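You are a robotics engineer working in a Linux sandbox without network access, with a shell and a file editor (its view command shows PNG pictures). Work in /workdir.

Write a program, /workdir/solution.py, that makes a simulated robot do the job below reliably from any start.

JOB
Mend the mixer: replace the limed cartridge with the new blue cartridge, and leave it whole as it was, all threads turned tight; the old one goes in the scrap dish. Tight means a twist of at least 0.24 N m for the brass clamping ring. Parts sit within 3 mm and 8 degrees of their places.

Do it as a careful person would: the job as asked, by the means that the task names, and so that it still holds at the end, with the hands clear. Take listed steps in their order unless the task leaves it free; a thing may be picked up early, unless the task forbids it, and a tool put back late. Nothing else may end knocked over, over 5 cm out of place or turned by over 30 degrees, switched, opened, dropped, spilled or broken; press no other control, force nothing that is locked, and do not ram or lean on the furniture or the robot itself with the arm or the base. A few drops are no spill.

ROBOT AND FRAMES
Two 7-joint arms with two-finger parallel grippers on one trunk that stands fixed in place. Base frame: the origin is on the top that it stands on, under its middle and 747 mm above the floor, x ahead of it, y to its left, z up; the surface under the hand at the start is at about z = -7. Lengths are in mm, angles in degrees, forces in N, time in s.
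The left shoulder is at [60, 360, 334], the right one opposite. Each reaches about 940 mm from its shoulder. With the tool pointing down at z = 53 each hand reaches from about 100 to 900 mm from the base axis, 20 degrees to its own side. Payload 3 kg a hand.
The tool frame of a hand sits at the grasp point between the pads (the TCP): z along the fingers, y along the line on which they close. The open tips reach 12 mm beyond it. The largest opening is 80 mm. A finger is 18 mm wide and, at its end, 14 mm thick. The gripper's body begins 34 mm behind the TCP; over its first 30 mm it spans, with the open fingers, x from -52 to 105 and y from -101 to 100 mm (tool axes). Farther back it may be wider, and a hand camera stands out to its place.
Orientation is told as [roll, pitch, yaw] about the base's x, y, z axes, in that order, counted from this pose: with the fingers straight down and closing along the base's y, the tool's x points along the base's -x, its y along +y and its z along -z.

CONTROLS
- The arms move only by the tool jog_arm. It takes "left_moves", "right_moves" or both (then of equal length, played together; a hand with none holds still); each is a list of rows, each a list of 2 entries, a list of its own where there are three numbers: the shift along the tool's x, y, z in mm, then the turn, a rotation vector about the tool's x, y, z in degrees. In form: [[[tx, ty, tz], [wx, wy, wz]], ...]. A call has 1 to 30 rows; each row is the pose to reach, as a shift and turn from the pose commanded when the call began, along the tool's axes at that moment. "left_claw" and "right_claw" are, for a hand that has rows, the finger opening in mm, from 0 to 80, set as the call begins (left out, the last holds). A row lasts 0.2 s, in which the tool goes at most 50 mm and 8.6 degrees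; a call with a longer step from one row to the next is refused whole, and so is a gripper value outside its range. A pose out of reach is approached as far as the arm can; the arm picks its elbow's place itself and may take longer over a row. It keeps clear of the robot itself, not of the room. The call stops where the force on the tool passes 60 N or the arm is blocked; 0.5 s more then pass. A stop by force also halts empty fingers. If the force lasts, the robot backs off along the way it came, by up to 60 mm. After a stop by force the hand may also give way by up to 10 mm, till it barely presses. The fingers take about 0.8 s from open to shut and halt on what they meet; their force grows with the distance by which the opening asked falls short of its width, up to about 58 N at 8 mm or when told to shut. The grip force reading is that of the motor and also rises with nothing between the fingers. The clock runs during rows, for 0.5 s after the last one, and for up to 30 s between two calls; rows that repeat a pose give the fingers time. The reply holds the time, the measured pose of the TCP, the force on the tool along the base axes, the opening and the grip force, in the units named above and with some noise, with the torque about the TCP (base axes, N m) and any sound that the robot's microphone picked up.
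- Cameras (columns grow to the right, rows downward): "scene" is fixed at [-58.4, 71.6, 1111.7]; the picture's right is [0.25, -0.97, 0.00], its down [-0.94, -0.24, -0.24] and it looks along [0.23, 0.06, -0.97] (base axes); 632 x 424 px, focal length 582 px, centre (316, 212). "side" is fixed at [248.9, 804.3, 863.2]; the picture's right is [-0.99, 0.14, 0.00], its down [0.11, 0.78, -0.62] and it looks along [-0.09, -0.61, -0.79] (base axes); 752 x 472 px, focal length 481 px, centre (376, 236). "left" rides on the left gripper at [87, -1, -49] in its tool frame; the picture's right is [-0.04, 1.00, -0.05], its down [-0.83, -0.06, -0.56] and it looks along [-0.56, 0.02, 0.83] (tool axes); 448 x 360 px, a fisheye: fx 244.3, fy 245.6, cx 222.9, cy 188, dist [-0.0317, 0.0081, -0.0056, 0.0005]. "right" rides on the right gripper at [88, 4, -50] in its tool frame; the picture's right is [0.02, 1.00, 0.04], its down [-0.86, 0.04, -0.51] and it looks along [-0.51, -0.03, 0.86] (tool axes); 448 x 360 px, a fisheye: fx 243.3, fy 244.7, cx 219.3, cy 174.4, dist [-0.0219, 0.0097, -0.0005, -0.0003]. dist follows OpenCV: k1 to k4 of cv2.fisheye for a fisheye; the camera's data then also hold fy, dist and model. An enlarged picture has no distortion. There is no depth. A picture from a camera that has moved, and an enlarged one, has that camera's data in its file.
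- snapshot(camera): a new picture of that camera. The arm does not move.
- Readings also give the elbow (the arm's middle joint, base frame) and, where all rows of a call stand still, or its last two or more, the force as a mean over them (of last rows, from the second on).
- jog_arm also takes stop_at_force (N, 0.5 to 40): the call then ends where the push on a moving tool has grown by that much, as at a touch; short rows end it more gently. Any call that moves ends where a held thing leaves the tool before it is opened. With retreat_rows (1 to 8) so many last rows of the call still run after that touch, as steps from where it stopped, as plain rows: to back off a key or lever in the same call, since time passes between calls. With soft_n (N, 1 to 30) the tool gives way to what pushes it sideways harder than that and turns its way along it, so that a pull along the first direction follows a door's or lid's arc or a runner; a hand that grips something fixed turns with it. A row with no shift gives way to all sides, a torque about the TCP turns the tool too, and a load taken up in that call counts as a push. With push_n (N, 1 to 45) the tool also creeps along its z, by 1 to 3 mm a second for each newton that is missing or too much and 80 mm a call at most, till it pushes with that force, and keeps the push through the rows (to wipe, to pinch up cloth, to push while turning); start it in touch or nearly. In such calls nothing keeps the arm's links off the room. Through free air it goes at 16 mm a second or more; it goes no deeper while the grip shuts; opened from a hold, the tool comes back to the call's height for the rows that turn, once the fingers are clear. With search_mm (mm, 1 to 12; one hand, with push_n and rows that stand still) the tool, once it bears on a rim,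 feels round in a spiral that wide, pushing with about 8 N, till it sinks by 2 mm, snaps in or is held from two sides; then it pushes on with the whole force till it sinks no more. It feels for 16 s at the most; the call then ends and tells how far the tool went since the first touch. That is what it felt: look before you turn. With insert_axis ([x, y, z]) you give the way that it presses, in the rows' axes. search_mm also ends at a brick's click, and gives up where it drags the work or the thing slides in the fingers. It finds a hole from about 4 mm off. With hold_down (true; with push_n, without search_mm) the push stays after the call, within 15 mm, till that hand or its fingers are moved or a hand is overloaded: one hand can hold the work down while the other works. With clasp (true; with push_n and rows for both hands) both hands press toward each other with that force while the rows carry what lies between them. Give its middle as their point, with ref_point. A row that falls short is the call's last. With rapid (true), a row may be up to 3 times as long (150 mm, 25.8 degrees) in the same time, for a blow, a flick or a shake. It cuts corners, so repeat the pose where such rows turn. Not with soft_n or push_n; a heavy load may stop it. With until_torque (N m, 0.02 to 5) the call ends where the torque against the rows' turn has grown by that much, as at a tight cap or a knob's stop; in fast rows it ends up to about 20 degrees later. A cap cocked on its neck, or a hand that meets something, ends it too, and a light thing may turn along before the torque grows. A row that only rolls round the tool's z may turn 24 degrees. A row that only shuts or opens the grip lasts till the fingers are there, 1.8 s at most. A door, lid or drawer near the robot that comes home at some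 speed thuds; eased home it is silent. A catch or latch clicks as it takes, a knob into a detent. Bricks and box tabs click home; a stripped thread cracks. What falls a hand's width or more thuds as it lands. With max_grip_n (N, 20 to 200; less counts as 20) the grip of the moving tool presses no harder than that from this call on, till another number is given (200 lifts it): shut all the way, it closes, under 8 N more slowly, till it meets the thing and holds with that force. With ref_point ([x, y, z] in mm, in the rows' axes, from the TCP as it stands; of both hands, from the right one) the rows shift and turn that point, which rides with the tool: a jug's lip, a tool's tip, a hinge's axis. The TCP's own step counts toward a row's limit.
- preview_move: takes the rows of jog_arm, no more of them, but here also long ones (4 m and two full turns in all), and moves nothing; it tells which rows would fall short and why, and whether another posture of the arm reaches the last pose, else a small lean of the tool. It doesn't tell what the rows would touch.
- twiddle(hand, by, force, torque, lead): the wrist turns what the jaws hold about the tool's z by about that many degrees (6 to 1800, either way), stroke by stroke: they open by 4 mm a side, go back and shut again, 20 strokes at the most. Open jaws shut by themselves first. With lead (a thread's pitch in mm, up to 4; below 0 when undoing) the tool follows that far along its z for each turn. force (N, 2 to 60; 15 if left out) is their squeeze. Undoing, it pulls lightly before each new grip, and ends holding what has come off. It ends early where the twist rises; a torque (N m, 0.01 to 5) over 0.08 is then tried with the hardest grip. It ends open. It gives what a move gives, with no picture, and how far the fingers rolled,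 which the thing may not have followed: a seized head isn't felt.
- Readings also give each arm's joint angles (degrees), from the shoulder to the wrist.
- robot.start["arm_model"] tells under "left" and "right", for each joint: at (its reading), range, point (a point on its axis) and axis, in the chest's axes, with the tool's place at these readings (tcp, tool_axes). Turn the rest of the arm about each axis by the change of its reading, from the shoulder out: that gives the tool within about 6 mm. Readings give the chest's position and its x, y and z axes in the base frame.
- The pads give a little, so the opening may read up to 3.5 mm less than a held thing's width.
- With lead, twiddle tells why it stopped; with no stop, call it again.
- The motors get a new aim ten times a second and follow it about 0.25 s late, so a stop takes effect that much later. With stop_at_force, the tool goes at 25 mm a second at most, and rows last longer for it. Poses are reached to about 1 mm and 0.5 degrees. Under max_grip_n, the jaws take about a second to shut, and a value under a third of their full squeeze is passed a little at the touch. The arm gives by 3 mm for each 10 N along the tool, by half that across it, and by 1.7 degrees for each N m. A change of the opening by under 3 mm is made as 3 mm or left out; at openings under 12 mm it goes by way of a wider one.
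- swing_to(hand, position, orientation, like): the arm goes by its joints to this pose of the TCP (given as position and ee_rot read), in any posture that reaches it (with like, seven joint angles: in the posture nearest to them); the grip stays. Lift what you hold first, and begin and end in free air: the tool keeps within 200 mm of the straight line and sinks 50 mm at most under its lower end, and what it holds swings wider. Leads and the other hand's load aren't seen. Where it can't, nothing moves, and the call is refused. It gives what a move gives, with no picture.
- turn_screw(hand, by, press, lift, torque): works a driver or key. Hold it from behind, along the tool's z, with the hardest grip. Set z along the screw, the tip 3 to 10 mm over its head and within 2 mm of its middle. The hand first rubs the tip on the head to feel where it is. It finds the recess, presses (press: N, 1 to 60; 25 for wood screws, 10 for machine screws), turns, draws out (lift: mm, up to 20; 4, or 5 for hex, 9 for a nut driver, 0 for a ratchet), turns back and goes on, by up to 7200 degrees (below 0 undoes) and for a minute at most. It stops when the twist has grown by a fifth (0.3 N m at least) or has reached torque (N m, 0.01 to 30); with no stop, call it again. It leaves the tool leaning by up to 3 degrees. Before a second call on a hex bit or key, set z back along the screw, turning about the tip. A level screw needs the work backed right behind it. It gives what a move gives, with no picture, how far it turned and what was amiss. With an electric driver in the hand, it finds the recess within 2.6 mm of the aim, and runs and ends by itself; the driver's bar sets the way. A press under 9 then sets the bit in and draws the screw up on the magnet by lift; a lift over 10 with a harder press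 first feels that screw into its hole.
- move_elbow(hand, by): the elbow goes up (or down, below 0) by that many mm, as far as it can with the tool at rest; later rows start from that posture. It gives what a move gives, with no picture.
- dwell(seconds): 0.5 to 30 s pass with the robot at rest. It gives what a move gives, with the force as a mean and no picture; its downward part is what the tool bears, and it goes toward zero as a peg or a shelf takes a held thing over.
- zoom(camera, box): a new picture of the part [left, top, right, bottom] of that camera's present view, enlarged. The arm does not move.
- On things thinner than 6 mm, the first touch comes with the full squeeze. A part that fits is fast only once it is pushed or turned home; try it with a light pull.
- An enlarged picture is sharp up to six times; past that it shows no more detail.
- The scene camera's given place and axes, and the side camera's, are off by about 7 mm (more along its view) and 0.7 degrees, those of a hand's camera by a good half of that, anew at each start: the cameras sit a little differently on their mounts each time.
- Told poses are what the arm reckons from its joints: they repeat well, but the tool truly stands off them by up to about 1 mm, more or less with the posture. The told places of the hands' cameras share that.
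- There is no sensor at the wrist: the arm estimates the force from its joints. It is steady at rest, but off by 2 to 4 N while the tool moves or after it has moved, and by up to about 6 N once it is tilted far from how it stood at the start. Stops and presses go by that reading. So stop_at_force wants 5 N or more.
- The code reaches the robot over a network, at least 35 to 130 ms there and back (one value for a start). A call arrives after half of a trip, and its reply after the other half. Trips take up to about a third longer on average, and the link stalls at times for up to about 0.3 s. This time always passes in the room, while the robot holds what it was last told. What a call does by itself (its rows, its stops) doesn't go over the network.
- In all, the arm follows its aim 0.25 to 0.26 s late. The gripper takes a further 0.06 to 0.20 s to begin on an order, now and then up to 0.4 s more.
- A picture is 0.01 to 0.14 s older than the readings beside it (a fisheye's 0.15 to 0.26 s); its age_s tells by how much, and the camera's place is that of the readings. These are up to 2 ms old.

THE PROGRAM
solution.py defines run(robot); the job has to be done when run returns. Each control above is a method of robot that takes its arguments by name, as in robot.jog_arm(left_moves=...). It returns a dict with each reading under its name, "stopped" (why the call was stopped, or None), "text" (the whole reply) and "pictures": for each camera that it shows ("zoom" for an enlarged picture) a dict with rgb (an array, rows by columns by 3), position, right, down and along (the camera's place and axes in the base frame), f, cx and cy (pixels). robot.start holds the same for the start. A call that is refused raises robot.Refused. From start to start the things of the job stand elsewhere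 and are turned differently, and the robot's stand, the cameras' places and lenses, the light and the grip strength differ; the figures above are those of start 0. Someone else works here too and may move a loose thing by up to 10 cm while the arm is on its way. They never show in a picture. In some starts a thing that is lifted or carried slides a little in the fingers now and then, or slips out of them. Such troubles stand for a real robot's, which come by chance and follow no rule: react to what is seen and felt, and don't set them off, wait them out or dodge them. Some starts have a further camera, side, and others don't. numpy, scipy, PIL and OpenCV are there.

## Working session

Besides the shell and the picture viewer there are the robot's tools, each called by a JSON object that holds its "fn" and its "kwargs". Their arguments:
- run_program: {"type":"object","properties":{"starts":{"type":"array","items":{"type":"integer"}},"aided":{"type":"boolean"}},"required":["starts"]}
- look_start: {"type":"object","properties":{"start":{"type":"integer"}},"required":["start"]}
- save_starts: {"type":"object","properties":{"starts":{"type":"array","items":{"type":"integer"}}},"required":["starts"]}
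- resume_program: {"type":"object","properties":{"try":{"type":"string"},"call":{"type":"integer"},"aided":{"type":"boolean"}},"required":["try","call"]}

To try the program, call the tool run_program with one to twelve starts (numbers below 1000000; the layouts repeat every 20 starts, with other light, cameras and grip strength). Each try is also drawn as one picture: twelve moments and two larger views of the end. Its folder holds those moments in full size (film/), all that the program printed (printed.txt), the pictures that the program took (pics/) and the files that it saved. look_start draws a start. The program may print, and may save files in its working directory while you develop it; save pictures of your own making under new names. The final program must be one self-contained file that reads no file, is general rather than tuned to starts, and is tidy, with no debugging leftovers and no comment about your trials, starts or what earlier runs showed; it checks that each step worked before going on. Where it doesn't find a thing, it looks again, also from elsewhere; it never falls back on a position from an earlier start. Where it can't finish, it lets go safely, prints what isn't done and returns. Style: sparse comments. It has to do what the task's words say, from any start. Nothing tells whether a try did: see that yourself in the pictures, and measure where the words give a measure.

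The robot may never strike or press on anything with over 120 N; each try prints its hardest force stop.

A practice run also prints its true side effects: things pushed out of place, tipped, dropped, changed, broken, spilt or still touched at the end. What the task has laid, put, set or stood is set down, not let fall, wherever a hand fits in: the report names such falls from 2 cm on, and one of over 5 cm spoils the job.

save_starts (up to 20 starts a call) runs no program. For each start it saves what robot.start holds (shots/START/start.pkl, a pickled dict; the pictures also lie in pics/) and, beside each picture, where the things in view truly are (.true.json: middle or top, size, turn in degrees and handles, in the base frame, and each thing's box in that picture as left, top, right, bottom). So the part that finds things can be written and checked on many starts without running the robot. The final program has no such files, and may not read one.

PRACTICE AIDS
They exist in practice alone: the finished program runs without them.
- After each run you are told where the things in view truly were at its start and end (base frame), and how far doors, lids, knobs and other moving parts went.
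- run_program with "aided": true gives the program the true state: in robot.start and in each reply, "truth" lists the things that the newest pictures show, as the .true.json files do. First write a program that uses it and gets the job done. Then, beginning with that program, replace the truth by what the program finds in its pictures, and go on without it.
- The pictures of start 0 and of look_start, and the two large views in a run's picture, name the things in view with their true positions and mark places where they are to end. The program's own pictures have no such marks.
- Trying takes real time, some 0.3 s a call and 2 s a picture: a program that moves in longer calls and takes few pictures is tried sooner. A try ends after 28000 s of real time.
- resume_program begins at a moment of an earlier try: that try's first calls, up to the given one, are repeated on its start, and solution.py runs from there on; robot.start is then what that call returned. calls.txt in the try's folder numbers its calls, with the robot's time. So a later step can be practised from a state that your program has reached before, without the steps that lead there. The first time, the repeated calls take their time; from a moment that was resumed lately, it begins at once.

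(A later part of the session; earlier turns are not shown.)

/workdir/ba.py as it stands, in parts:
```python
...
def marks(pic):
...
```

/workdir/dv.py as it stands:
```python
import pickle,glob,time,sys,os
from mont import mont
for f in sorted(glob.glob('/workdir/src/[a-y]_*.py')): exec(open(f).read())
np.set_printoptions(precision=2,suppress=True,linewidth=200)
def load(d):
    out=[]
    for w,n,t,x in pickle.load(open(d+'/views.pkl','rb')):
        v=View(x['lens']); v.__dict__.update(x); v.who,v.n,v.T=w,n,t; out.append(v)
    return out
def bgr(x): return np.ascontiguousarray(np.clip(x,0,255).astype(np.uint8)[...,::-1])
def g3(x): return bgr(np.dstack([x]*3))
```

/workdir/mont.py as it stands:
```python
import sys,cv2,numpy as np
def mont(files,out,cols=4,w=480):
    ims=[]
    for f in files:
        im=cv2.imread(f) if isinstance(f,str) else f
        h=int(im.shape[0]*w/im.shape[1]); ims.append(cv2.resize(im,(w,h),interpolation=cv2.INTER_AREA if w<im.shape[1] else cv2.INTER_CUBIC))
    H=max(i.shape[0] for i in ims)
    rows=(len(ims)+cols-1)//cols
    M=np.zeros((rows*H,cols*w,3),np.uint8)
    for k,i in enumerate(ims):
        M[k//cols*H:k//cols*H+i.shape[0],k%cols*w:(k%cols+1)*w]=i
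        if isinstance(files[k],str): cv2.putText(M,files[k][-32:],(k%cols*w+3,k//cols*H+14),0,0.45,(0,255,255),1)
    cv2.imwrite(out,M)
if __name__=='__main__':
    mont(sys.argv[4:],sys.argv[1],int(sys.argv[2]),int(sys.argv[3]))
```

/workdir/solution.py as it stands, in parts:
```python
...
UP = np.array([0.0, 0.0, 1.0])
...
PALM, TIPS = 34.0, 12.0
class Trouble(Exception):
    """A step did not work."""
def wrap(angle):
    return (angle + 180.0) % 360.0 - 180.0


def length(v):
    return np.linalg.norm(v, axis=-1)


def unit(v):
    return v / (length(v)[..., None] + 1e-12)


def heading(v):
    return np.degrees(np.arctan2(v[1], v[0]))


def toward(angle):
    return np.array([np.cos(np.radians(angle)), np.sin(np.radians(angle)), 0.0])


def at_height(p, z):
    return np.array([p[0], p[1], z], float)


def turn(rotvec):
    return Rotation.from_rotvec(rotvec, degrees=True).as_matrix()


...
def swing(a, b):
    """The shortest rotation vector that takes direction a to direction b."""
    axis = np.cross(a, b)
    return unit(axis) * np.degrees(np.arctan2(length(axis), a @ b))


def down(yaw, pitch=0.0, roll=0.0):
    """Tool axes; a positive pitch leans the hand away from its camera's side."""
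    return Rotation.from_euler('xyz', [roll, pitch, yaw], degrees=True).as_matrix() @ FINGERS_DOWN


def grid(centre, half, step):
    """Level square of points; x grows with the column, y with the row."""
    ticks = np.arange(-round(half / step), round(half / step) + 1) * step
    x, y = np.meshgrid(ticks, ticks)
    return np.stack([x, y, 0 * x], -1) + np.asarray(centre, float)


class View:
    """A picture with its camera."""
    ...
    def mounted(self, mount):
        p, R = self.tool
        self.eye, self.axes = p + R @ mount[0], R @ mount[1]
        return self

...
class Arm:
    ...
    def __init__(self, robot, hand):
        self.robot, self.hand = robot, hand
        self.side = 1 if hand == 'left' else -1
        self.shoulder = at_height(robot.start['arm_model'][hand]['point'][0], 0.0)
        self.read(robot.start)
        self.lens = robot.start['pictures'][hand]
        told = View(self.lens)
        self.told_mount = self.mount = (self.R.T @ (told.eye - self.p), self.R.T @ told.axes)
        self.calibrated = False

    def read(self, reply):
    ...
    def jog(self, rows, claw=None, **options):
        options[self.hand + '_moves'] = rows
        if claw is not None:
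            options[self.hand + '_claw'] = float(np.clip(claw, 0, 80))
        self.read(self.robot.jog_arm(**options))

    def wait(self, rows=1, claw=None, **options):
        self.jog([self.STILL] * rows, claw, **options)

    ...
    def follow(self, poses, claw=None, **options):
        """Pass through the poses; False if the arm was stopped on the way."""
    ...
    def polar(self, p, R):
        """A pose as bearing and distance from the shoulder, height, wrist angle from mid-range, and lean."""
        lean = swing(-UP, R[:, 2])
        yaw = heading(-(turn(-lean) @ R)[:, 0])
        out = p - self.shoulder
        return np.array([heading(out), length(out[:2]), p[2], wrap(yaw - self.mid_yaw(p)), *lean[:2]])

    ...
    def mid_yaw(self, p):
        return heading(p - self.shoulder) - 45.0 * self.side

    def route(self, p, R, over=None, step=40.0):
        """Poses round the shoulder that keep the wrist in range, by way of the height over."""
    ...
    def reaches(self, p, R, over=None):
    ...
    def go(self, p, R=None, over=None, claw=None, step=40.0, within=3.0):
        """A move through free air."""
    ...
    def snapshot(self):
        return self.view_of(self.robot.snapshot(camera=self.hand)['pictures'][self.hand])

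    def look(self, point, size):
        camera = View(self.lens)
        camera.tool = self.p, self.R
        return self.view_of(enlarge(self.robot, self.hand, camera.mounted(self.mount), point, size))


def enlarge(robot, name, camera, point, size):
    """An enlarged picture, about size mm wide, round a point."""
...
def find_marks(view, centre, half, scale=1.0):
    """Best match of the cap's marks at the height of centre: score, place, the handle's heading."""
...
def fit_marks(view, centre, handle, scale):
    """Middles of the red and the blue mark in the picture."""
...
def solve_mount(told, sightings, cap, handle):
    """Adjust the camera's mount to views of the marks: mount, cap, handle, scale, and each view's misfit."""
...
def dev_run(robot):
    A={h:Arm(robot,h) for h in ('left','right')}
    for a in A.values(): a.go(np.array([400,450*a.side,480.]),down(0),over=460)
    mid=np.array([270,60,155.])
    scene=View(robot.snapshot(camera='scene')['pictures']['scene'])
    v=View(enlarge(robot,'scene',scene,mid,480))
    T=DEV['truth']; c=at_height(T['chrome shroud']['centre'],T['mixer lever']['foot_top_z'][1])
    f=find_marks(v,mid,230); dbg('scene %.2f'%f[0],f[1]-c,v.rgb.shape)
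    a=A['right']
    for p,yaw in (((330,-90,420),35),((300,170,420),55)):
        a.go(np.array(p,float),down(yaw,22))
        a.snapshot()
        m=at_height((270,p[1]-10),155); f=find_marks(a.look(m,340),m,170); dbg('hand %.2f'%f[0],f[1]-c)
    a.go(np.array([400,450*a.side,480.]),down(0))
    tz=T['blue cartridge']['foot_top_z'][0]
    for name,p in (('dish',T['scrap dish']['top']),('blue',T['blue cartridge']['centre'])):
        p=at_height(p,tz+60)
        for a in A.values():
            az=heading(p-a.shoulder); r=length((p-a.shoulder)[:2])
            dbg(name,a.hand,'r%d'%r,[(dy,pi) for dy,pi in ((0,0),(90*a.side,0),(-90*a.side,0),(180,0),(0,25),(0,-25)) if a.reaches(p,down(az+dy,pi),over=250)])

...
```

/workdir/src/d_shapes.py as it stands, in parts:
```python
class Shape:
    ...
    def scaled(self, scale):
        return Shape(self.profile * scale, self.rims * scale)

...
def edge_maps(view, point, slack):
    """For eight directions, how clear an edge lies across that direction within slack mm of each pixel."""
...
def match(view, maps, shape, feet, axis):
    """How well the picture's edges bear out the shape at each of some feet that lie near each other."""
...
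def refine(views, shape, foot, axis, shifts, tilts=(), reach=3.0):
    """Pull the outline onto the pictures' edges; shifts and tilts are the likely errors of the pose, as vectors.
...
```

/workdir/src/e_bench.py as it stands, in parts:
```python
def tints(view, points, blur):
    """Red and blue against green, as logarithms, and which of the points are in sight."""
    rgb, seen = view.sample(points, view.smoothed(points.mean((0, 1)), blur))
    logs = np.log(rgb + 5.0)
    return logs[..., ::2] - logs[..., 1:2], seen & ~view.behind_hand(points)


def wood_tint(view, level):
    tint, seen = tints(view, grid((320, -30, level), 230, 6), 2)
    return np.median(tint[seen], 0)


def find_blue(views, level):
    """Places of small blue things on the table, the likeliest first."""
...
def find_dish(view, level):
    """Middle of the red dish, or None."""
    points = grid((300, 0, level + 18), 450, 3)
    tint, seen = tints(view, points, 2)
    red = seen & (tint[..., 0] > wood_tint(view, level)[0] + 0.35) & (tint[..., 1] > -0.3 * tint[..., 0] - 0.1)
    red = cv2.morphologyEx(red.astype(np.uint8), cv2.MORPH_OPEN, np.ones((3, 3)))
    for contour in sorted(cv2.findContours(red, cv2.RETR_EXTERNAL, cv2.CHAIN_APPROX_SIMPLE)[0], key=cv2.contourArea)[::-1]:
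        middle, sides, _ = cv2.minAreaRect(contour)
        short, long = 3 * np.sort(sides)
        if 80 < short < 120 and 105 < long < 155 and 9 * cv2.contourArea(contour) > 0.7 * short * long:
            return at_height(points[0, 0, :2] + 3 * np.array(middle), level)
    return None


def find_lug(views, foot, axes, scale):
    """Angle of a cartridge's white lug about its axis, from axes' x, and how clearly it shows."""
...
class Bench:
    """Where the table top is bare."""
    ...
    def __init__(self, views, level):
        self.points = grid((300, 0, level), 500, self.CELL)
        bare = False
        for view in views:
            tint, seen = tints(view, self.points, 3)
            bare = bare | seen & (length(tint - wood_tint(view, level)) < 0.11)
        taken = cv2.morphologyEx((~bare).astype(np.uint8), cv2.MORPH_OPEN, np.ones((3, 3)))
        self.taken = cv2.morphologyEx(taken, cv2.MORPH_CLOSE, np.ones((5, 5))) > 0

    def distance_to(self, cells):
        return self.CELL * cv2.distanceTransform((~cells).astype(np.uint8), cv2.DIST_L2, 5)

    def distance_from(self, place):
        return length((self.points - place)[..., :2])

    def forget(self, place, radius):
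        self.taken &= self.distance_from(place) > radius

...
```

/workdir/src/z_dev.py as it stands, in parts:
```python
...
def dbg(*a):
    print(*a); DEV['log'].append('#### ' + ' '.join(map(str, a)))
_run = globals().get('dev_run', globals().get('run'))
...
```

View /tmp/m.png

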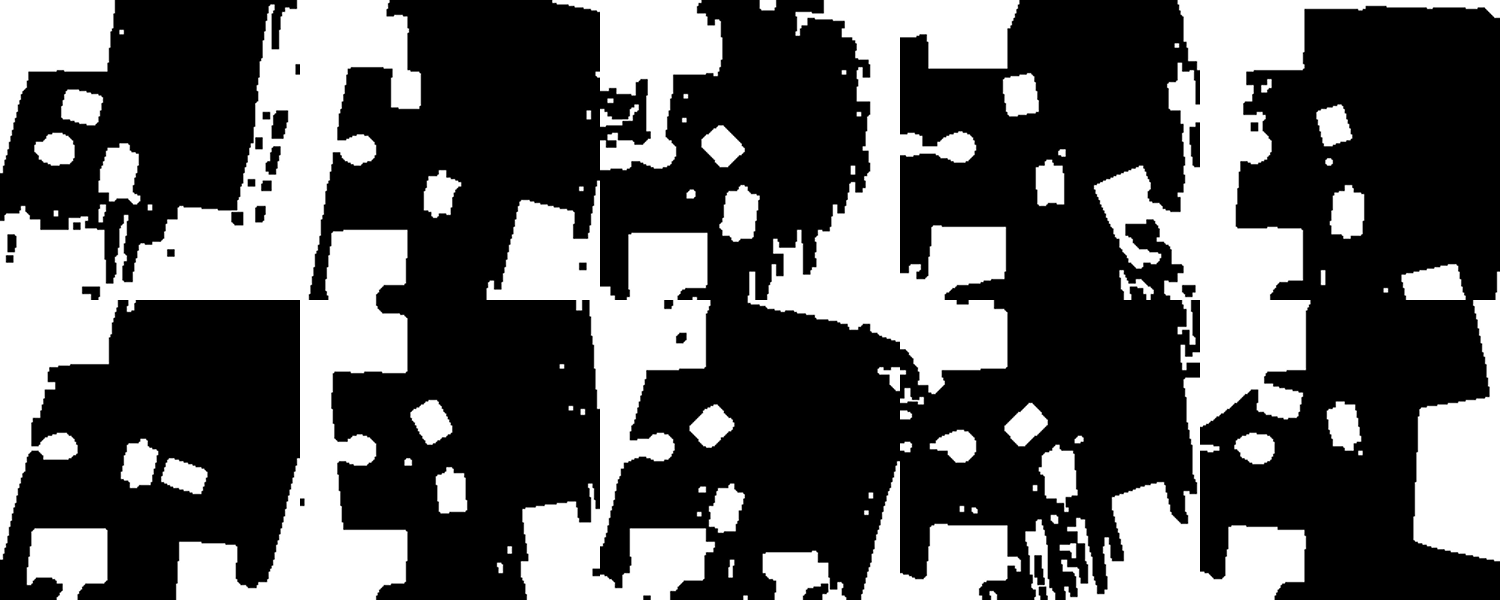

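```bash
cd /workdir && python3 - <<'E'
s=open('src/e_bench.py').read()
s=s.replace('''        bare = False
''','''        bare = 0
''').replace('''bare = bare | seen & (length(tint - wood_tint(view, level)) < 0.11)''','''bare = bare + (seen & (length(tint - wood_tint(view, level)) < 0.125))''').replace('(~bare).astype','(bare < 2).astype')
open('src/e_bench.py','w').write(s)
E
cat > src/f_job.py <<'E'

@dataclass(eq=False)
class Part:
    """A part of the mixer. Its axes: x to the handle or lug, z from the foot up."""
    name: str
    shape: Shape
    seat: float
    grip: float
    width: float
    spins: tuple = tuple(range(0, 360, 30))
    foot: np.ndarray = None
    axes: np.ndarray = field(default_factory=lambda: np.eye(3))

    @property
    def middle(self):
        return self.foot + self.axes[:, 2] * self.shape.height / 2


def upright(front):
    return turn(front * UP)


def tool_pose(hold, foot, axes):
    """Where the tool is when a part stands at foot and axes; hold is the tool's pose in the part's frame."""
    return foot + axes @ hold[0], axes @ hold[1]


def box_distance(points, low, high):
    return length(np.maximum(0, np.maximum(low - points, points - high))).min()


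def clearance(arm, p, R, opening, obstacles):
    """The least distance from hand and wrist to the obstacle points."""
    local, finger = (obstacles - p) @ R, opening / 2 + 24
    boxes = [((-52, -101, -200), (40, 101, -PALM)), ((0, -40, -120), (112, 40, -PALM)),
             ((-10, -finger, -PALM), (10, finger, TIPS))]
    wrist = p - 207 * R[:, 2] + 88 * unit(np.cross(np.cross(R[:, 2], (arm.shoulder - p) * [1, 1, 0]), R[:, 2]))
    return min(length(obstacles - wrist).min() - 60, *(box_distance(local, *np.array(box)) for box in boxes))


def column(foot, radius, height):
    return [foot + radius * toward(a) + z * UP for a in range(0, 360, 30) for z in np.arange(height, 0, -25)]


class Job:
    # Heights over the table in the whole mixer, at scale 1.
    CAP, STEM_TOP, NECK_TOP = 168.0, 159.5, 118.5

    def __init__(self, robot):
        self.robot = robot
        self.arms = [Arm(robot, 'right'), Arm(robot, 'left')]
        self.arm = self.arms[0]
        self.held = self.hold = None
        self.parts = []

    # ---- looking

    def park(self, arm):
        arm.go(np.array([400.0, 450.0 * arm.side, 480.0]), down(0), over=460)

    def overviews(self):
        """Carries the camera over the table, stopping at three places."""
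        for place, yaw in (((230, -120, 430), 20), ((400, -40, 420), 10), ((300, 170, 420), 55)):
            self.arm.go(np.array(place, float), down(yaw, 22), over=400)
            yield

    def find_mixer(self):
        middle = np.array([270.0, 60.0, 155.0])
        scene = View(self.robot.snapshot(camera='scene')['pictures']['scene'])
        found = [find_marks(View(enlarge(self.robot, 'scene', scene, middle, 500)), middle, 260)]
        views = []
        for _ in self.overviews():
            views.append(self.arm.snapshot())
            if max(score for score, *_ in found) < 0.85:
                below = at_height(views[-1].eye, middle[2])
                found.append(find_marks(self.arm.look(below, 400), below, 220))
        score, cap, _ = max(found, key=lambda f: f[0])
        if score < 0.7:
            raise Trouble('the mixer is not in sight')
        self.calibrate(cap)
        self.level = self.cap[2] - self.CAP * self.scale
        self.base = at_height(self.cap, self.level)
        self.make_parts()
        views = [view.mounted(self.arm.mount) for view in views]
        self.bench = Bench(views + [scene], self.level)
        self.bench.forget(self.base, 110)
        self.dish = next((d for view in views + [scene] if (d := find_dish(view, self.level)) is not None), None)
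        self.bench.forget(self.dish, 88)
        self.new.foot = find_blue(views, self.level)[0]
        self.bench.forget(self.new.foot, 40)

    def calibrate(self, cap):
        """Finds the mixer's axis and size, and how the hand's camera truly sits, from views of the cap's marks."""
        arm, sightings, scale = self.arm, [], 1.0
        for wrist, pitch, roll, offset in ((15, 0, 0, (0, 0, 130)), (-100, 15, 0, (10, 30, 90)), (-100, 0, 0, (0, 0, 50)),
                                           (-45, 0, 15, (0, -30, 60)), (15, 0, -15, (-15, 25, 50)),
                                           (80, 15, 0, (0, 0, 45)), (80, 0, 0, (20, 40, 70)), (0, 0, 0, (0, 0, 45))):
            R = down(arm.mid_yaw(cap) + wrist, pitch, roll)
            if not arm.reaches(cap - R @ offset, R):
                continue
            arm.go(cap - R @ offset, R)
            arm.wait()
            half = 45 if len(sightings) < 2 else 15
            view = arm.look(cap, 2 * half + 30)
            score, place, handle = find_marks(view, cap, half, scale)
            if score > 0.72:
                sightings.append((view, fit_marks(view, place, handle, scale)))
                arm.mount, cap, self.front, scale, errors = solve_mount(arm.told_mount, sightings, place, handle)
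        if len(sightings) < 5 or errors.max() > 1.0:
            raise Trouble("the mixer's place cannot be measured")
        self.cap, self.scale = cap, scale
        dbg('cap', cap, round(self.front, 1), round(scale, 3), errors.max().round(2), len(sightings))

    def make_parts(self):
        s = self.scale
        deepest = self.STEM_TOP * s - PALM + 2
        self.lever = Part('lever', HUB.scaled(s), 141 * s, 16 * s, 40.2 * s, (0, 180))
        self.shroud = Part('shroud', SHROUD.scaled(s), 109 * s, max(deepest - 109 * s, TIPS + 2.5), 50.2 * s)
        self.ring = Part('ring', RING.scaled(s), 111 * s, max(deepest - 111 * s, TIPS + 2), 42.9 * s)
        self.old, self.new = (Part(name, CARTRIDGE.scaled(s), 83 * s, 46 * s + TIPS + 3, 9.1 * s)
                              for name in ('limed cartridge', 'blue cartridge'))
        self.parts = [self.lever, self.shroud, self.ring, self.old, self.new]
        for part in self.parts[:4]:
            part.foot, part.axes = self.seat(part), upright(self.front)

    def seat(self, part):
        return self.base + part.seat * UP

    def obstacles(self, but=None):
        s = self.scale
        points = [self.bench.obstacles(), column(self.base, 75 * s, 25), column(self.base, 50 * s, 25),
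                  column(self.base, 25 * s, 110 * s), column(self.dish, 60, 22),
                  [self.base + s * (out * toward(self.front) + 100 * UP) for out in range(40, 130, 20)]]
        for part in self.parts:
            if part is not but and part is not self.held:
                points.append([part.foot + part.axes @ (r * toward(a) + h * UP)
                               for r, h in part.shape.profile for a in range(0, 360, 60)])
                if part is self.lever:
                    points.append([part.foot + part.axes @ (out * s, 0, 27 * s) for out in (45, 65, 90)])
        return np.vstack(points)

    def strain(self, p, R, opening, obstacles):
        """How unfit a pose of the hand is: near to things, to the wrist's limits or to the limits of reach."""
        arm = self.arm
        reach = length((p - 207 * R[:, 2] - arm.shoulder)[:2])
        return (4 * max(0, 25 - clearance(arm, p, R, opening, obstacles)) + max(0, abs(arm.polar(p, R)[3]) - 110)
                + max(0, 300 - reach, reach - 700) / 2)

    def travel(self, p, R, claw=None, within=3.0):
        """Moves the hand, high enough to pass over everything on the way."""
        arm, obstacles = self.arm, self.obstacles()
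        over = max(p[2], arm.p[2])

        def blocked(q, Q):
            if self.held:
                axes = Q @ self.hold[1].T
                local = (obstacles - q) @ axes + self.hold[0]
                r = self.held.shape.radius
                if box_distance(local, np.array([-r, -r, 0]), np.array([4.5 * r if self.held is self.lever else r, r, 99])) < 15:
                    return True
            return clearance(arm, q, Q, arm.width if claw is None else max(claw, arm.width), obstacles) < 15

        while over < 380 and any(blocked(*pose) for pose in arm.route(p, R, over, 20) if pose[0][2] > over - 1):
            over += 15
        arm.go(p, R, over, claw, 25.0 if self.held else 40.0, within)

    def look_round(self, point, count, size, but=None):
        """Pictures of a point from several sides."""
        arm, obstacles = self.arm, self.obstacles(but)
        options = []
        for bearing in range(0, 360, 30):
            sight = unit(0.62 * toward(bearing) + UP)
            screened = length(np.cross(obstacles - point, sight))[(obstacles - point) @ sight > 10].min(initial=99)
            for askew, pitch in ((0, 0), (0, 20), (40, 10), (-40, 10)):
                R = down(bearing + 180 + askew, pitch)
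                p = point + 250 * sight - R @ arm.mount[0]
                cost = self.strain(p, R, 80, obstacles) + 2 * max(0, 35 - screened) + (abs(askew) + pitch) / 8
                options.append((cost + abs(arm.polar(p, R)[3] - arm.polar(arm.p, arm.R)[3]) / 30, bearing, p, R))
        views, bearings, apart = [], [], 120 if count > 2 else 90
        for _ in range(14):
            options.sort(key=lambda o: o[0] + sum(max(0, apart - abs(wrap(o[1] - b))) for b in bearings) / 1.5)
            _, bearing, p, R = options.pop(0)
            if arm.reaches(p, R, p[2]):
                self.travel(p, R, 80)
                views.append(arm.look(point, size))
                bearings.append(bearing)
                if len(views) == count:
                    break
        return views

    def locate(self, part):
        views = self.look_round(part.middle, 3 if part is self.new else 2, 110, part)
        feet = grid(at_height(part.foot, self.level), 24, 3).reshape(-1, 3)
        scores = sum(match(view, edge_maps(view, part.foot, 3), part.shape, feet, UP) for view in views)
        foot, _, support = refine(views, part.shape, feet[scores.argmax()], UP, np.diag([5, 5, 1.0]))
        dbg('locate', part.name, foot, foot - part.foot, round(scores.max() / len(views), 2), round(support, 2))
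        if support < 0.38:
            raise Trouble(f'the {part.name} is not where it was')
        part.foot = foot
        if part is self.new:
            angle, contrast = find_lug(views, foot, np.eye(3), self.scale)
            part.axes = upright(angle)
            dbg('lug', round(wrap(angle + 90), 1), round(contrast, 2))

    # ---- handling

    def free_spots(self, part):
        """Places on the bare table with room for the hand, the nearest to the mixer first."""
        bench = self.bench
        reach = bench.distance_from(self.arm.shoulder)
        wide = cv2.morphologyEx(bench.taken.astype(np.uint8), cv2.MORPH_OPEN, np.ones((9, 9))) > 0
        lacks = [50 - bench.distance_to(bench.taken), 130 - bench.distance_to(wide), 340 - reach, reach - 660]
        for out in (0, 70) if part is self.lever else (0,):
            shift = out * toward(self.front)
            lacks += [165 - out / 3 - bench.distance_from(self.base - shift), 135 - out / 3 - bench.distance_from(self.dish - shift)]
            for other in self.parts:
                if other is not part:
                    lacks.append((135 if other.shape.height > 50 else 95) - out / 3 - bench.distance_from(other.foot - shift))
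        if part is not self.lever:
            lacks.append(90 - bench.distance_from(self.lever.foot + 70 * self.lever.axes[:, 0]))
        cost = bench.distance_from(self.base) + 8 * np.maximum(lacks, 0).sum(0)
        return bench.points[np.unravel_index(cost.argmin(), cost.shape)]

    def plan(self, part, goals, leans=(0, 25, -25, 40)):
        """A hold on the part, and one of the goal poses, that the hand can take both here and there."""
        arm, obstacles = self.arm, self.obstacles(part)
        opening = part.width + 20
        options = []
        for spin in part.spins:
            for lean in leans:
                hold = ((part.grip + abs(lean) / 12) * UP, down(spin + 180, lean))
                here = self.strain(*tool_pose(hold, part.foot, part.axes), opening, obstacles)
                for goal in goals:
                    there = self.strain(*tool_pose(hold, *goal), opening, obstacles)
                    roll = abs(wrap(heading(goal[1][:, 0]) - heading(part.axes[:, 0])))
                    options.append((here + there + abs(lean) / 3 + abs(wrap(spin)) / 40 + roll / 60, hold, goal))
        failed = []
        for cost, hold, goal in sorted(options, key=lambda o: o[0])[:40]:
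            if not any(hold is other for other in failed):
                if not arm.reaches(*tool_pose(hold, part.foot, part.axes), 220):
                    failed.append(hold)
                elif arm.reaches(*tool_pose(hold, *goal), 220):
                    dbg('plan', part.name, round(cost), goal[0], hold[1][:, 2])
                    return hold, goal
        return None

    def close(self, part):
        self.arm.wait(2, 0, max_grip_n=70)
        if abs(self.arm.width - part.width) > 3:
            raise Trouble(f'the fingers have missed the {part.name}')

    def open(self, part, room=20):
        arm = self.arm
        arm.wait(1, part.width + room)
        if arm.width < part.width + room / 2:
            raise Trouble('the fingers do not open')
        self.held = None

    def take(self, part, hold):
        arm = self.arm
        p, R = tool_pose(hold, part.foot, part.axes)
        self.travel(p + 55 * UP, R, part.width + 22)
        arm.go(p + 8 * UP, R, step=20)
        arm.go(p, R, within=0.4)
        self.close(part)
        self.held, self.hold = part, (part.axes.T @ (arm.p - part.foot), part.axes.T @ arm.R)
        self.check_hold()

    def held_pose(self):
        axes = self.arm.R @ self.hold[1].T
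        return self.arm.p - axes @ self.hold[0], axes

    def check_hold(self):
        arm, part = self.arm, self.held
        if abs(arm.width - part.width) > 3:
            self.held = None
            raise Trouble(f'the {part.name} has slipped from the fingers')
        part.foot, part.axes = self.held_pose()
        view = arm.look(part.middle, 80)
        foot, axis, support = refine([view], part.shape, part.foot, part.axes[:, 2], arm.R.T * [[3], [0.4], [3]], 5 * arm.R[:, 1])
        dbg('  hold', part.name, (foot - part.foot) @ arm.R, swing(part.axes[:, 2], axis) @ arm.R, round(support, 2))

    def carry(self, foot, axes, within=3.0):
        self.travel(*tool_pose(self.hold, foot, axes), within=within)
        self.check_hold()

    def lower(self, foot, axes, force=7.0, slow=6.0):
        """Lowers the held part till it bears; returns how far it is above foot."""
        arm = self.arm
        p, R = tool_pose(self.hold, foot, axes)
        if arm.follow(arm.route(p + slow * UP, R, step=5), stop_at_force=force + 3):
            arm.follow(arm.route(p - 7 * UP, R, step=1.2), stop_at_force=force)
        return arm.p[2] - p[2]

    def let_go(self):
        part = self.held
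        part.foot, part.axes = self.held_pose()
        self.open(part)
        self.arm.shift(55 * UP)

    def set_down(self, foot, axes):
        self.carry(foot + 30 * UP, axes)
        dbg('  set', round(self.lower(foot, axes), 1))
        self.let_go()

    def aside(self, part):
        spot = self.free_spots(part)
        fronts = [self.front] if part is self.lever else range(0, 360, 30)
        return [(spot, upright(front)) for front in fronts]

    def lift_clear(self):
        top = self.NECK_TOP if self.held is self.old else self.STEM_TOP
        rise = self.level + top * self.scale + 18 - self.held_pose()[0][2]
        self.arm.shift(rise * UP, 8)
        self.check_hold()

    # ---- steps

    def pull_off(self, part):
        arm = self.arm
        hold, goal = self.plan(part, self.aside(part), (0,))
        self.take(part, hold)
        self.work_loose()
        self.lift_clear()
        self.set_down(*goal)

    def work_loose(self):
        """Pulls upward, rocking more and more, till the held part comes."""
        arm, start, pulled = self.arm, self.arm.p[2], 0.0
        for pull, rock in ((4, 0), (5, 1.2), (6, 2.2), (7, 3.2), (7, 4.2), (8, 5)):
            up = arm.p + (pull - pulled) * UP
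            arm.follow([(up + side * rock * arm.R[:, 1], arm.R) for side in ((0, 1, 1, 0, -1, -1, 0) if rock else (0,))])
            pulled = pull
            if arm.p[2] - start > 0.7 * pull:
                dbg('  loose', pull, rock, arm.heard)
                return
        raise Trouble(f'the {self.held.name} does not come off')

    def stroke(self, angle, rise, step=20.0, **options):
        count = int(np.ceil(abs(angle) / step))
        self.arm.jog([[[0.0, 0.0, -rise * k / count], [0.0, 0.0, angle * k / count]] for k in range(1, count + 1)], **options)

    def ring_pose(self, wrist, lifted):
        ring = self.ring
        height = max(ring.grip, lifted + TIPS + 2)
        return self.seat(ring) + height * UP, down(self.arm.mid_yaw(self.base) + wrist)

    def regrip_ring(self, back, p, R):
        self.open(self.ring, 12)
        self.stroke(back, p[2] - self.arm.p[2], 23)
        self.arm.go(p, R, within=0.4)
        self.close(self.ring)

    def unscrew_ring(self):
        arm, ring = self.arm, self.ring
        lead = 0.85 * self.scale
        p, R = self.ring_pose(-90, 0)
        ring.axes = R @ down(180).T
        self.take(ring, (p - ring.foot, down(180)))
        for strokes in range(1, 14):
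            start = arm.p[2]
            self.stroke(-180, lead)
            arm.shift(3 * UP)
            dbg('  undo', strokes, round(arm.p[2] - start, 1), arm.p - p, arm.force)
            if arm.p[2] - start > lead + 2.1:
                break
            arm.shift(-3 * UP)
            p, R = self.ring_pose(-90, strokes * lead)
            self.regrip_ring(180, p, R)
        else:
            raise Trouble('the ring does not come off')
        self.held, self.hold = ring, (p - self.seat(ring) - (strokes - 1) * lead * UP, down(180))
        self.lift_clear()
        self.put_aside()

    def put_aside(self):
        obstacles = self.obstacles()
        arm = self.arm

        def cost(goal):
            pose = tool_pose(self.hold, *goal)
            return self.strain(*pose, 70, obstacles) + abs(arm.polar(*pose)[3] - arm.polar(arm.p, arm.R)[3]) / 30

        self.set_down(*min(self.aside(self.held), key=cost))

    def scrap_old(self):
        old = self.old
        goals = [(self.dish + 4 * UP, upright(front)) for front in range(0, 360, 15)]
        hold, goal = self.plan(old, goals)
        self.take(old, hold)
        self.work_loose()
        self.lift_clear()
        self.set_down(*goal)

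    def fit_new(self):
        arm, new = self.arm, self.new
        self.locate(new)
        hold, (foot, axes) = self.plan(new, [(self.seat(new), upright(self.front))])
        self.take(new, hold)
        arm.shift(20 * UP, 8)
        self.carry(self.base + (self.NECK_TOP * self.scale + 15) * UP, axes, 0.4)
        short = self.lower(foot, axes, 15)
        dbg('  in', round(short, 1))
        if short > 1.5:
            raise Trouble('the blue cartridge does not go in')
        self.let_go()

    def put_on(self, part, fronts):
        self.locate(part)
        hold, (foot, axes) = self.plan(part, [(self.seat(part), upright(front)) for front in fronts], (0,))
        self.take(part, hold)
        self.arm.shift(20 * UP, 8)
        if part is self.ring:
            axes = self.ring_pose(90, 0)[1] @ self.hold[1].T
        self.carry(self.base + (self.STEM_TOP * self.scale + 15) * UP, axes, 0.4)
        short = self.lower(foot, axes, slow=10)
        dbg('  on', round(short, 1), self.arm.heard)
        return short

    def fit_ring(self):
        arm = self.arm
        lifted = self.put_on(self.ring, range(0, 360, 30))
        lead = 0.85 * self.scale
        for _ in range(12):
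            self.stroke(180, -lead, 12, until_torque=0.55)
            lifted = max(0, lifted - lead)
            dbg('  do', arm.p - self.seat(self.ring), round(arm.polar(arm.p, arm.R)[3]), arm.force, arm.reply['right_wrist_torque'], arm.stopped)
            if arm.stopped:
                break
            self.regrip_ring(-180, *self.ring_pose(90, lifted))
        else:
            raise Trouble('the ring does not get tight')
        self.open(self.ring)
        self.ring.foot = self.seat(self.ring)
        arm.shift(55 * UP)

    def press_home(self, part, opening):
        arm = self.arm
        p = self.seat(part) + (part.shape.height + TIPS) * UP
        arm.go(p + 12 * UP, claw=opening)
        inward = unit((arm.shoulder - p) * [1, 1, 0])
        arm.shift(-18 * UP, 1.5, stop_at_force=6)
        heard, z = arm.heard, arm.p[2]
        while 'snap' not in heard and arm.force[2] < 50:
            arm.shift(2 * (0.17 * inward - UP), 1)
            heard += arm.heard
        dbg('  press', heard, arm.force, round(z - p[2], 1), arm.p - p)
        arm.shift(70 * UP)
        part.foot = self.seat(part)

    def fit_shroud(self):
        self.put_on(self.shroud, range(0, 360, 30))
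        self.let_go()
        self.press_home(self.shroud, 20 * self.scale)

    def fit_lever(self):
        self.put_on(self.lever, [self.front])
        self.let_go()
        self.press_home(self.lever, 0)


def run(robot):
    job = Job(robot)
    try:
        for arm in job.arms:
            job.park(arm)
        job.find_mixer()
        job.pull_off(job.lever)
        job.pull_off(job.shroud)
        job.unscrew_ring()
        job.scrap_old()
        job.fit_new()
        job.fit_ring()
        job.fit_shroud()
        job.fit_lever()
        dbg('DONE')
    except Trouble as trouble:
        dbg('TROUBLE', trouble)
        job.arm.shift(60 * UP, claw=80)
    for _ in job.overviews():
        job.arm.snapshot()

E
cat > b.sh <<'E'
cd /workdir; cat src/[a-y]_*.py $1 src/z_dev.py > solution.py; python3 -m py_compile solution.py
E
sed -i "s/    print(\*a); DEV/    (print(*a) if str(a[0]).startswith(('DONE','TROUBLE','Trace','!')) else 0); DEV/" src/z_dev.py; sh b.sh
```

```text
(no output)
```

{"fn": "run_program", "kwargs": {"starts": [36], "aided": true}}

```text
start 36: the program ran to its end; ended at 41 s after 42 calls; force stops 0; side effects: none; picture: runs/033_start36/film.png
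truly, at the start (base frame, mm): blue cartridge middle [216.0, -183.0, 35.0], turned -141.0 degrees; chrome shroud middle [294.0, 3.0, 118.0], turned -83.0 degrees; mixer lever middle [260.0, -1.0, 151.0], turned -83.0 degrees; scrap dish top [114.0, -98.0, 1.0], turned -179.0 degrees; basin mixer leaflet middle [550.0, 327.0, 122.0], turned -62.0 degrees
truly, at the end (base frame, mm): blue cartridge middle [216.0, -183.0, 35.0], turned -141.0 degrees; chrome shroud middle [294.0, 3.0, 118.0], turned -83.0 degrees; mixer lever middle [260.0, -1.0, 151.0], turned -83.0 degrees; scrap dish top [114.0, -98.0, 1.0], turned -179.0 degrees; red scrap dish middle [114.0, -98.0, 7.0], turned -179.0 degrees; basin mixer leaflet middle [550.0, 327.0, 122.0], turned -62.0 degrees
Traceback (most recent call last):
  File "solution.py", line 1078, in run
    try: _run(Spy(robot))
         ~~~~^^^^^^^^^^^^
  File "solution.py", line 1012, in run
    job.find_mixer()
    ~~~~~~~~~~~~~~^^
  File "solution.py", line 633, in find_mixer
    self.bench.forget(self.dish, 88)
    ~~~~~~~~~~~~~~~~~^^^^^^^^^^^^^^^
  File "solution.py", line 538, in forget
    self.taken &= self.distance_from(place) > radius
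                  ~~~~~~~~~~~~~~~~~~^^^^^^^
  File "solution.py", line 535, in distance_from
    return length((self.points - place)[..., :2])
                   ~~~~~~~~~~~~^~~~~~~
TypeError: unsupported operand type(s) for -: 'float' and 'NoneType'

calls 42 time 40.8
```

```bash
cd /workdir && grep '####' $(ls -d runs/* | tail -1)/log.txt | cut -c5-200
```

```text
 cap [293.8   3.7 165.1] 187.2 1.0 0.18 8
 Traceback (most recent call last):
```

```bash
cd /workdir && wc -l src/* && cat > t5.py <<'E'
from dv import *
V=load('runs/033_start36'); ims=[]
for v in V[:5]:
    pts=grid((300,0,15),450,3); t,seen=tints(v,pts,2); w=wood_tint(v,-3)
    ims+=[bgr(v.rgb),g3(255*(seen & (t[...,0]>w[0]+.35)&(t[...,1]>-.3*t[...,0]-.1)))]
    print(w,tints(v,grid((114,-98,15),20,20),2)[0].reshape(-1,2).T)
mont(ims,'/tmp/m.png',4,400)
E
python3 t5.py
```

```text
  126 src/a_geom.py
  130 src/b_arm.py
   67 src/c_marks.py
  128 src/d_shapes.py
   94 src/e_bench.py
  482 src/f_job.py
   55 src/z_dev.py
 1082 total
[ 0.21 -0.17] [[ 0.92  0.93  0.94  0.94  0.93  0.9   0.84  0.85  0.88]
 [-0.37 -0.36 -0.37 -0.34 -0.38 -0.37 -0.34 -0.36 -0.37]]
[ 0.21 -0.17] [[ 0.93  0.93  0.93  0.92  0.92  0.91  0.83  0.86  0.88]
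 [-0.39 -0.39 -0.41 -0.35 -0.39 -0.41 -0.33 -0.37 -0.38]]
[ 0.28 -0.15] [[ 1.1   1.1   1.06  1.09  1.07  1.01  0.88  0.93  0.98]
 [-0.53 -0.54 -0.53 -0.53 -0.49 -0.5  -0.35 -0.37 -0.41]]
[ 0.29 -0.16] [[ 0.9   0.91  0.98  0.92  0.89  0.87  0.68  0.72  0.79]
 [-0.38 -0.38 -0.43 -0.34 -0.37 -0.33 -0.22 -0.24 -0.29]]
[ 0.27 -0.14] [[ 0.7   0.71  0.72  0.75  0.76  0.64  0.67  0.62  0.63]
 [-0.22 -0.23 -0.24 -0.25 -0.25 -0.18 -0.2  -0.2  -0.2 ]]
```

View /tmp/m.png

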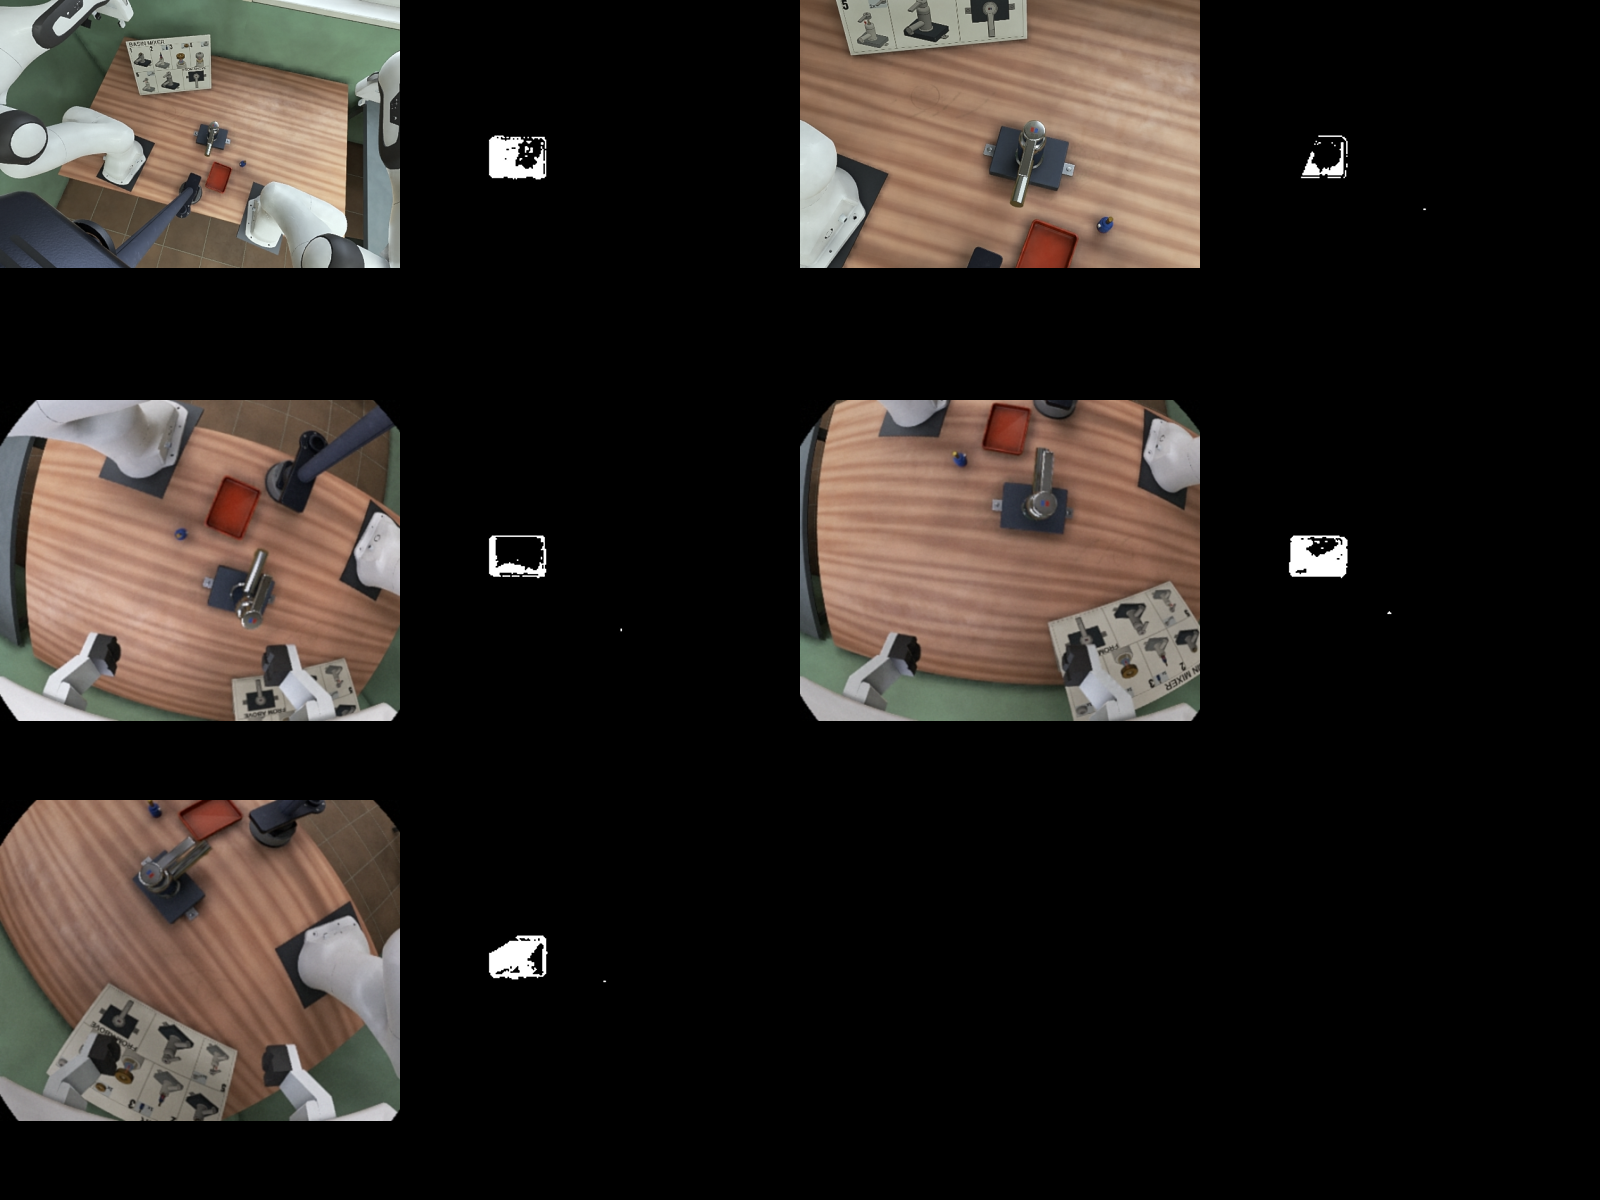

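```bash
cd /workdir && python3 - <<'E'
s=open('src/e_bench.py').read()
a=s.index("    red = seen & (tint"); b=s.index("    return None")
s=s[:a]+'''    redness = seen * (tint[..., 0] - wood_tint(view, level)[0])
    for least in (0.3, 0.2, 0.45):
        red = cv2.morphologyEx((redness > least).astype(np.uint8), cv2.MORPH_OPEN, np.ones((3, 3)))
        for contour in cv2.findContours(red, cv2.RETR_EXTERNAL, cv2.CHAIN_APPROX_SIMPLE)[0]:
            middle, sides, _ = cv2.minAreaRect(contour)
            short, long = 3 * np.sort(sides)
            if 82 < short < 120 and 110 < long < 155 and 9 * cv2.contourArea(contour) > 0.75 * short * long:
                return at_height(points[0, 0, :2] + 3 * np.array(middle), level)
'''+s[b:]
open('src/e_bench.py','w').write(s)
E
sh b.sh
```

```text
(no output)
```

{"fn": "run_program", "kwargs": {"starts": [36], "aided": true}}

```text
start 36: the program ran to its end; ended at 89 s after 81 calls; force stops 0; side effects: none; picture: runs/034_start36/film.png
truly, at the start (base frame, mm): blue cartridge middle [216.0, -183.0, 35.0], turned -141.0 degrees; chrome shroud middle [294.0, 3.0, 118.0], turned -83.0 degrees; mixer lever middle [260.0, -1.0, 151.0], turned -83.0 degrees; scrap dish top [114.0, -98.0, 1.0], turned -179.0 degrees; basin mixer leaflet middle [550.0, 327.0, 122.0], turned -62.0 degrees
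truly, at the end (base frame, mm): blue cartridge middle [216.0, -183.0, 35.0], turned -141.0 degrees; brass clamping ring middle [294.0, 3.0, 115.0], turned -83.0 degrees; chrome shroud middle [376.0, -142.0, 9.0], turned -106.0 degrees; mixer lever middle [327.0, 151.0, 10.0], turned -83.0 degrees; limed cartridge middle [292.0, 3.0, 118.0], turned -83.0 degrees; scrap dish top [114.0, -98.0, 1.0], turned -179.0 degrees; basin mixer leaflet middle [550.0, 327.0, 122.0], turned -62.0 degrees
TROUBLE the shroud has slipped from the fingers
calls 81 time 89.2
```

```bash
cd /workdir && grep '####' $(ls -d runs/* | tail -1)/log.txt | cut -c5-200
```

```text
 cap [293.8   3.6 164.9] 187.2 1.002 0.23 8
 plan lever 100 [360.  155.   -3.4] [ 0.  0. -1.]
   hold lever [-1.9  0.2  1.2] [-0.   1.7 -0. ] 0.41
   loose 5 1.2 pop
   hold lever [-1.5  0.   1.3] [-0.   1.7 -0. ] 0.42
   hold lever [-0.  -0.3  0.1] [-0.   2.3 -0. ] 0.44
   set 0.2
 plan shroud 100 [ 375.  -140.    -3.4] [ 0.  0. -1.]
   hold shroud [ 1.6  0.1 -1.1] [0.  0.2 0. ] 0.55
   loose 4 0 pop
   hold shroud [ 0.4 -0.1 -1.1] [ 0.  -0.7 -0. ] 0.69
 TROUBLE the shroud has slipped from the fingers
```

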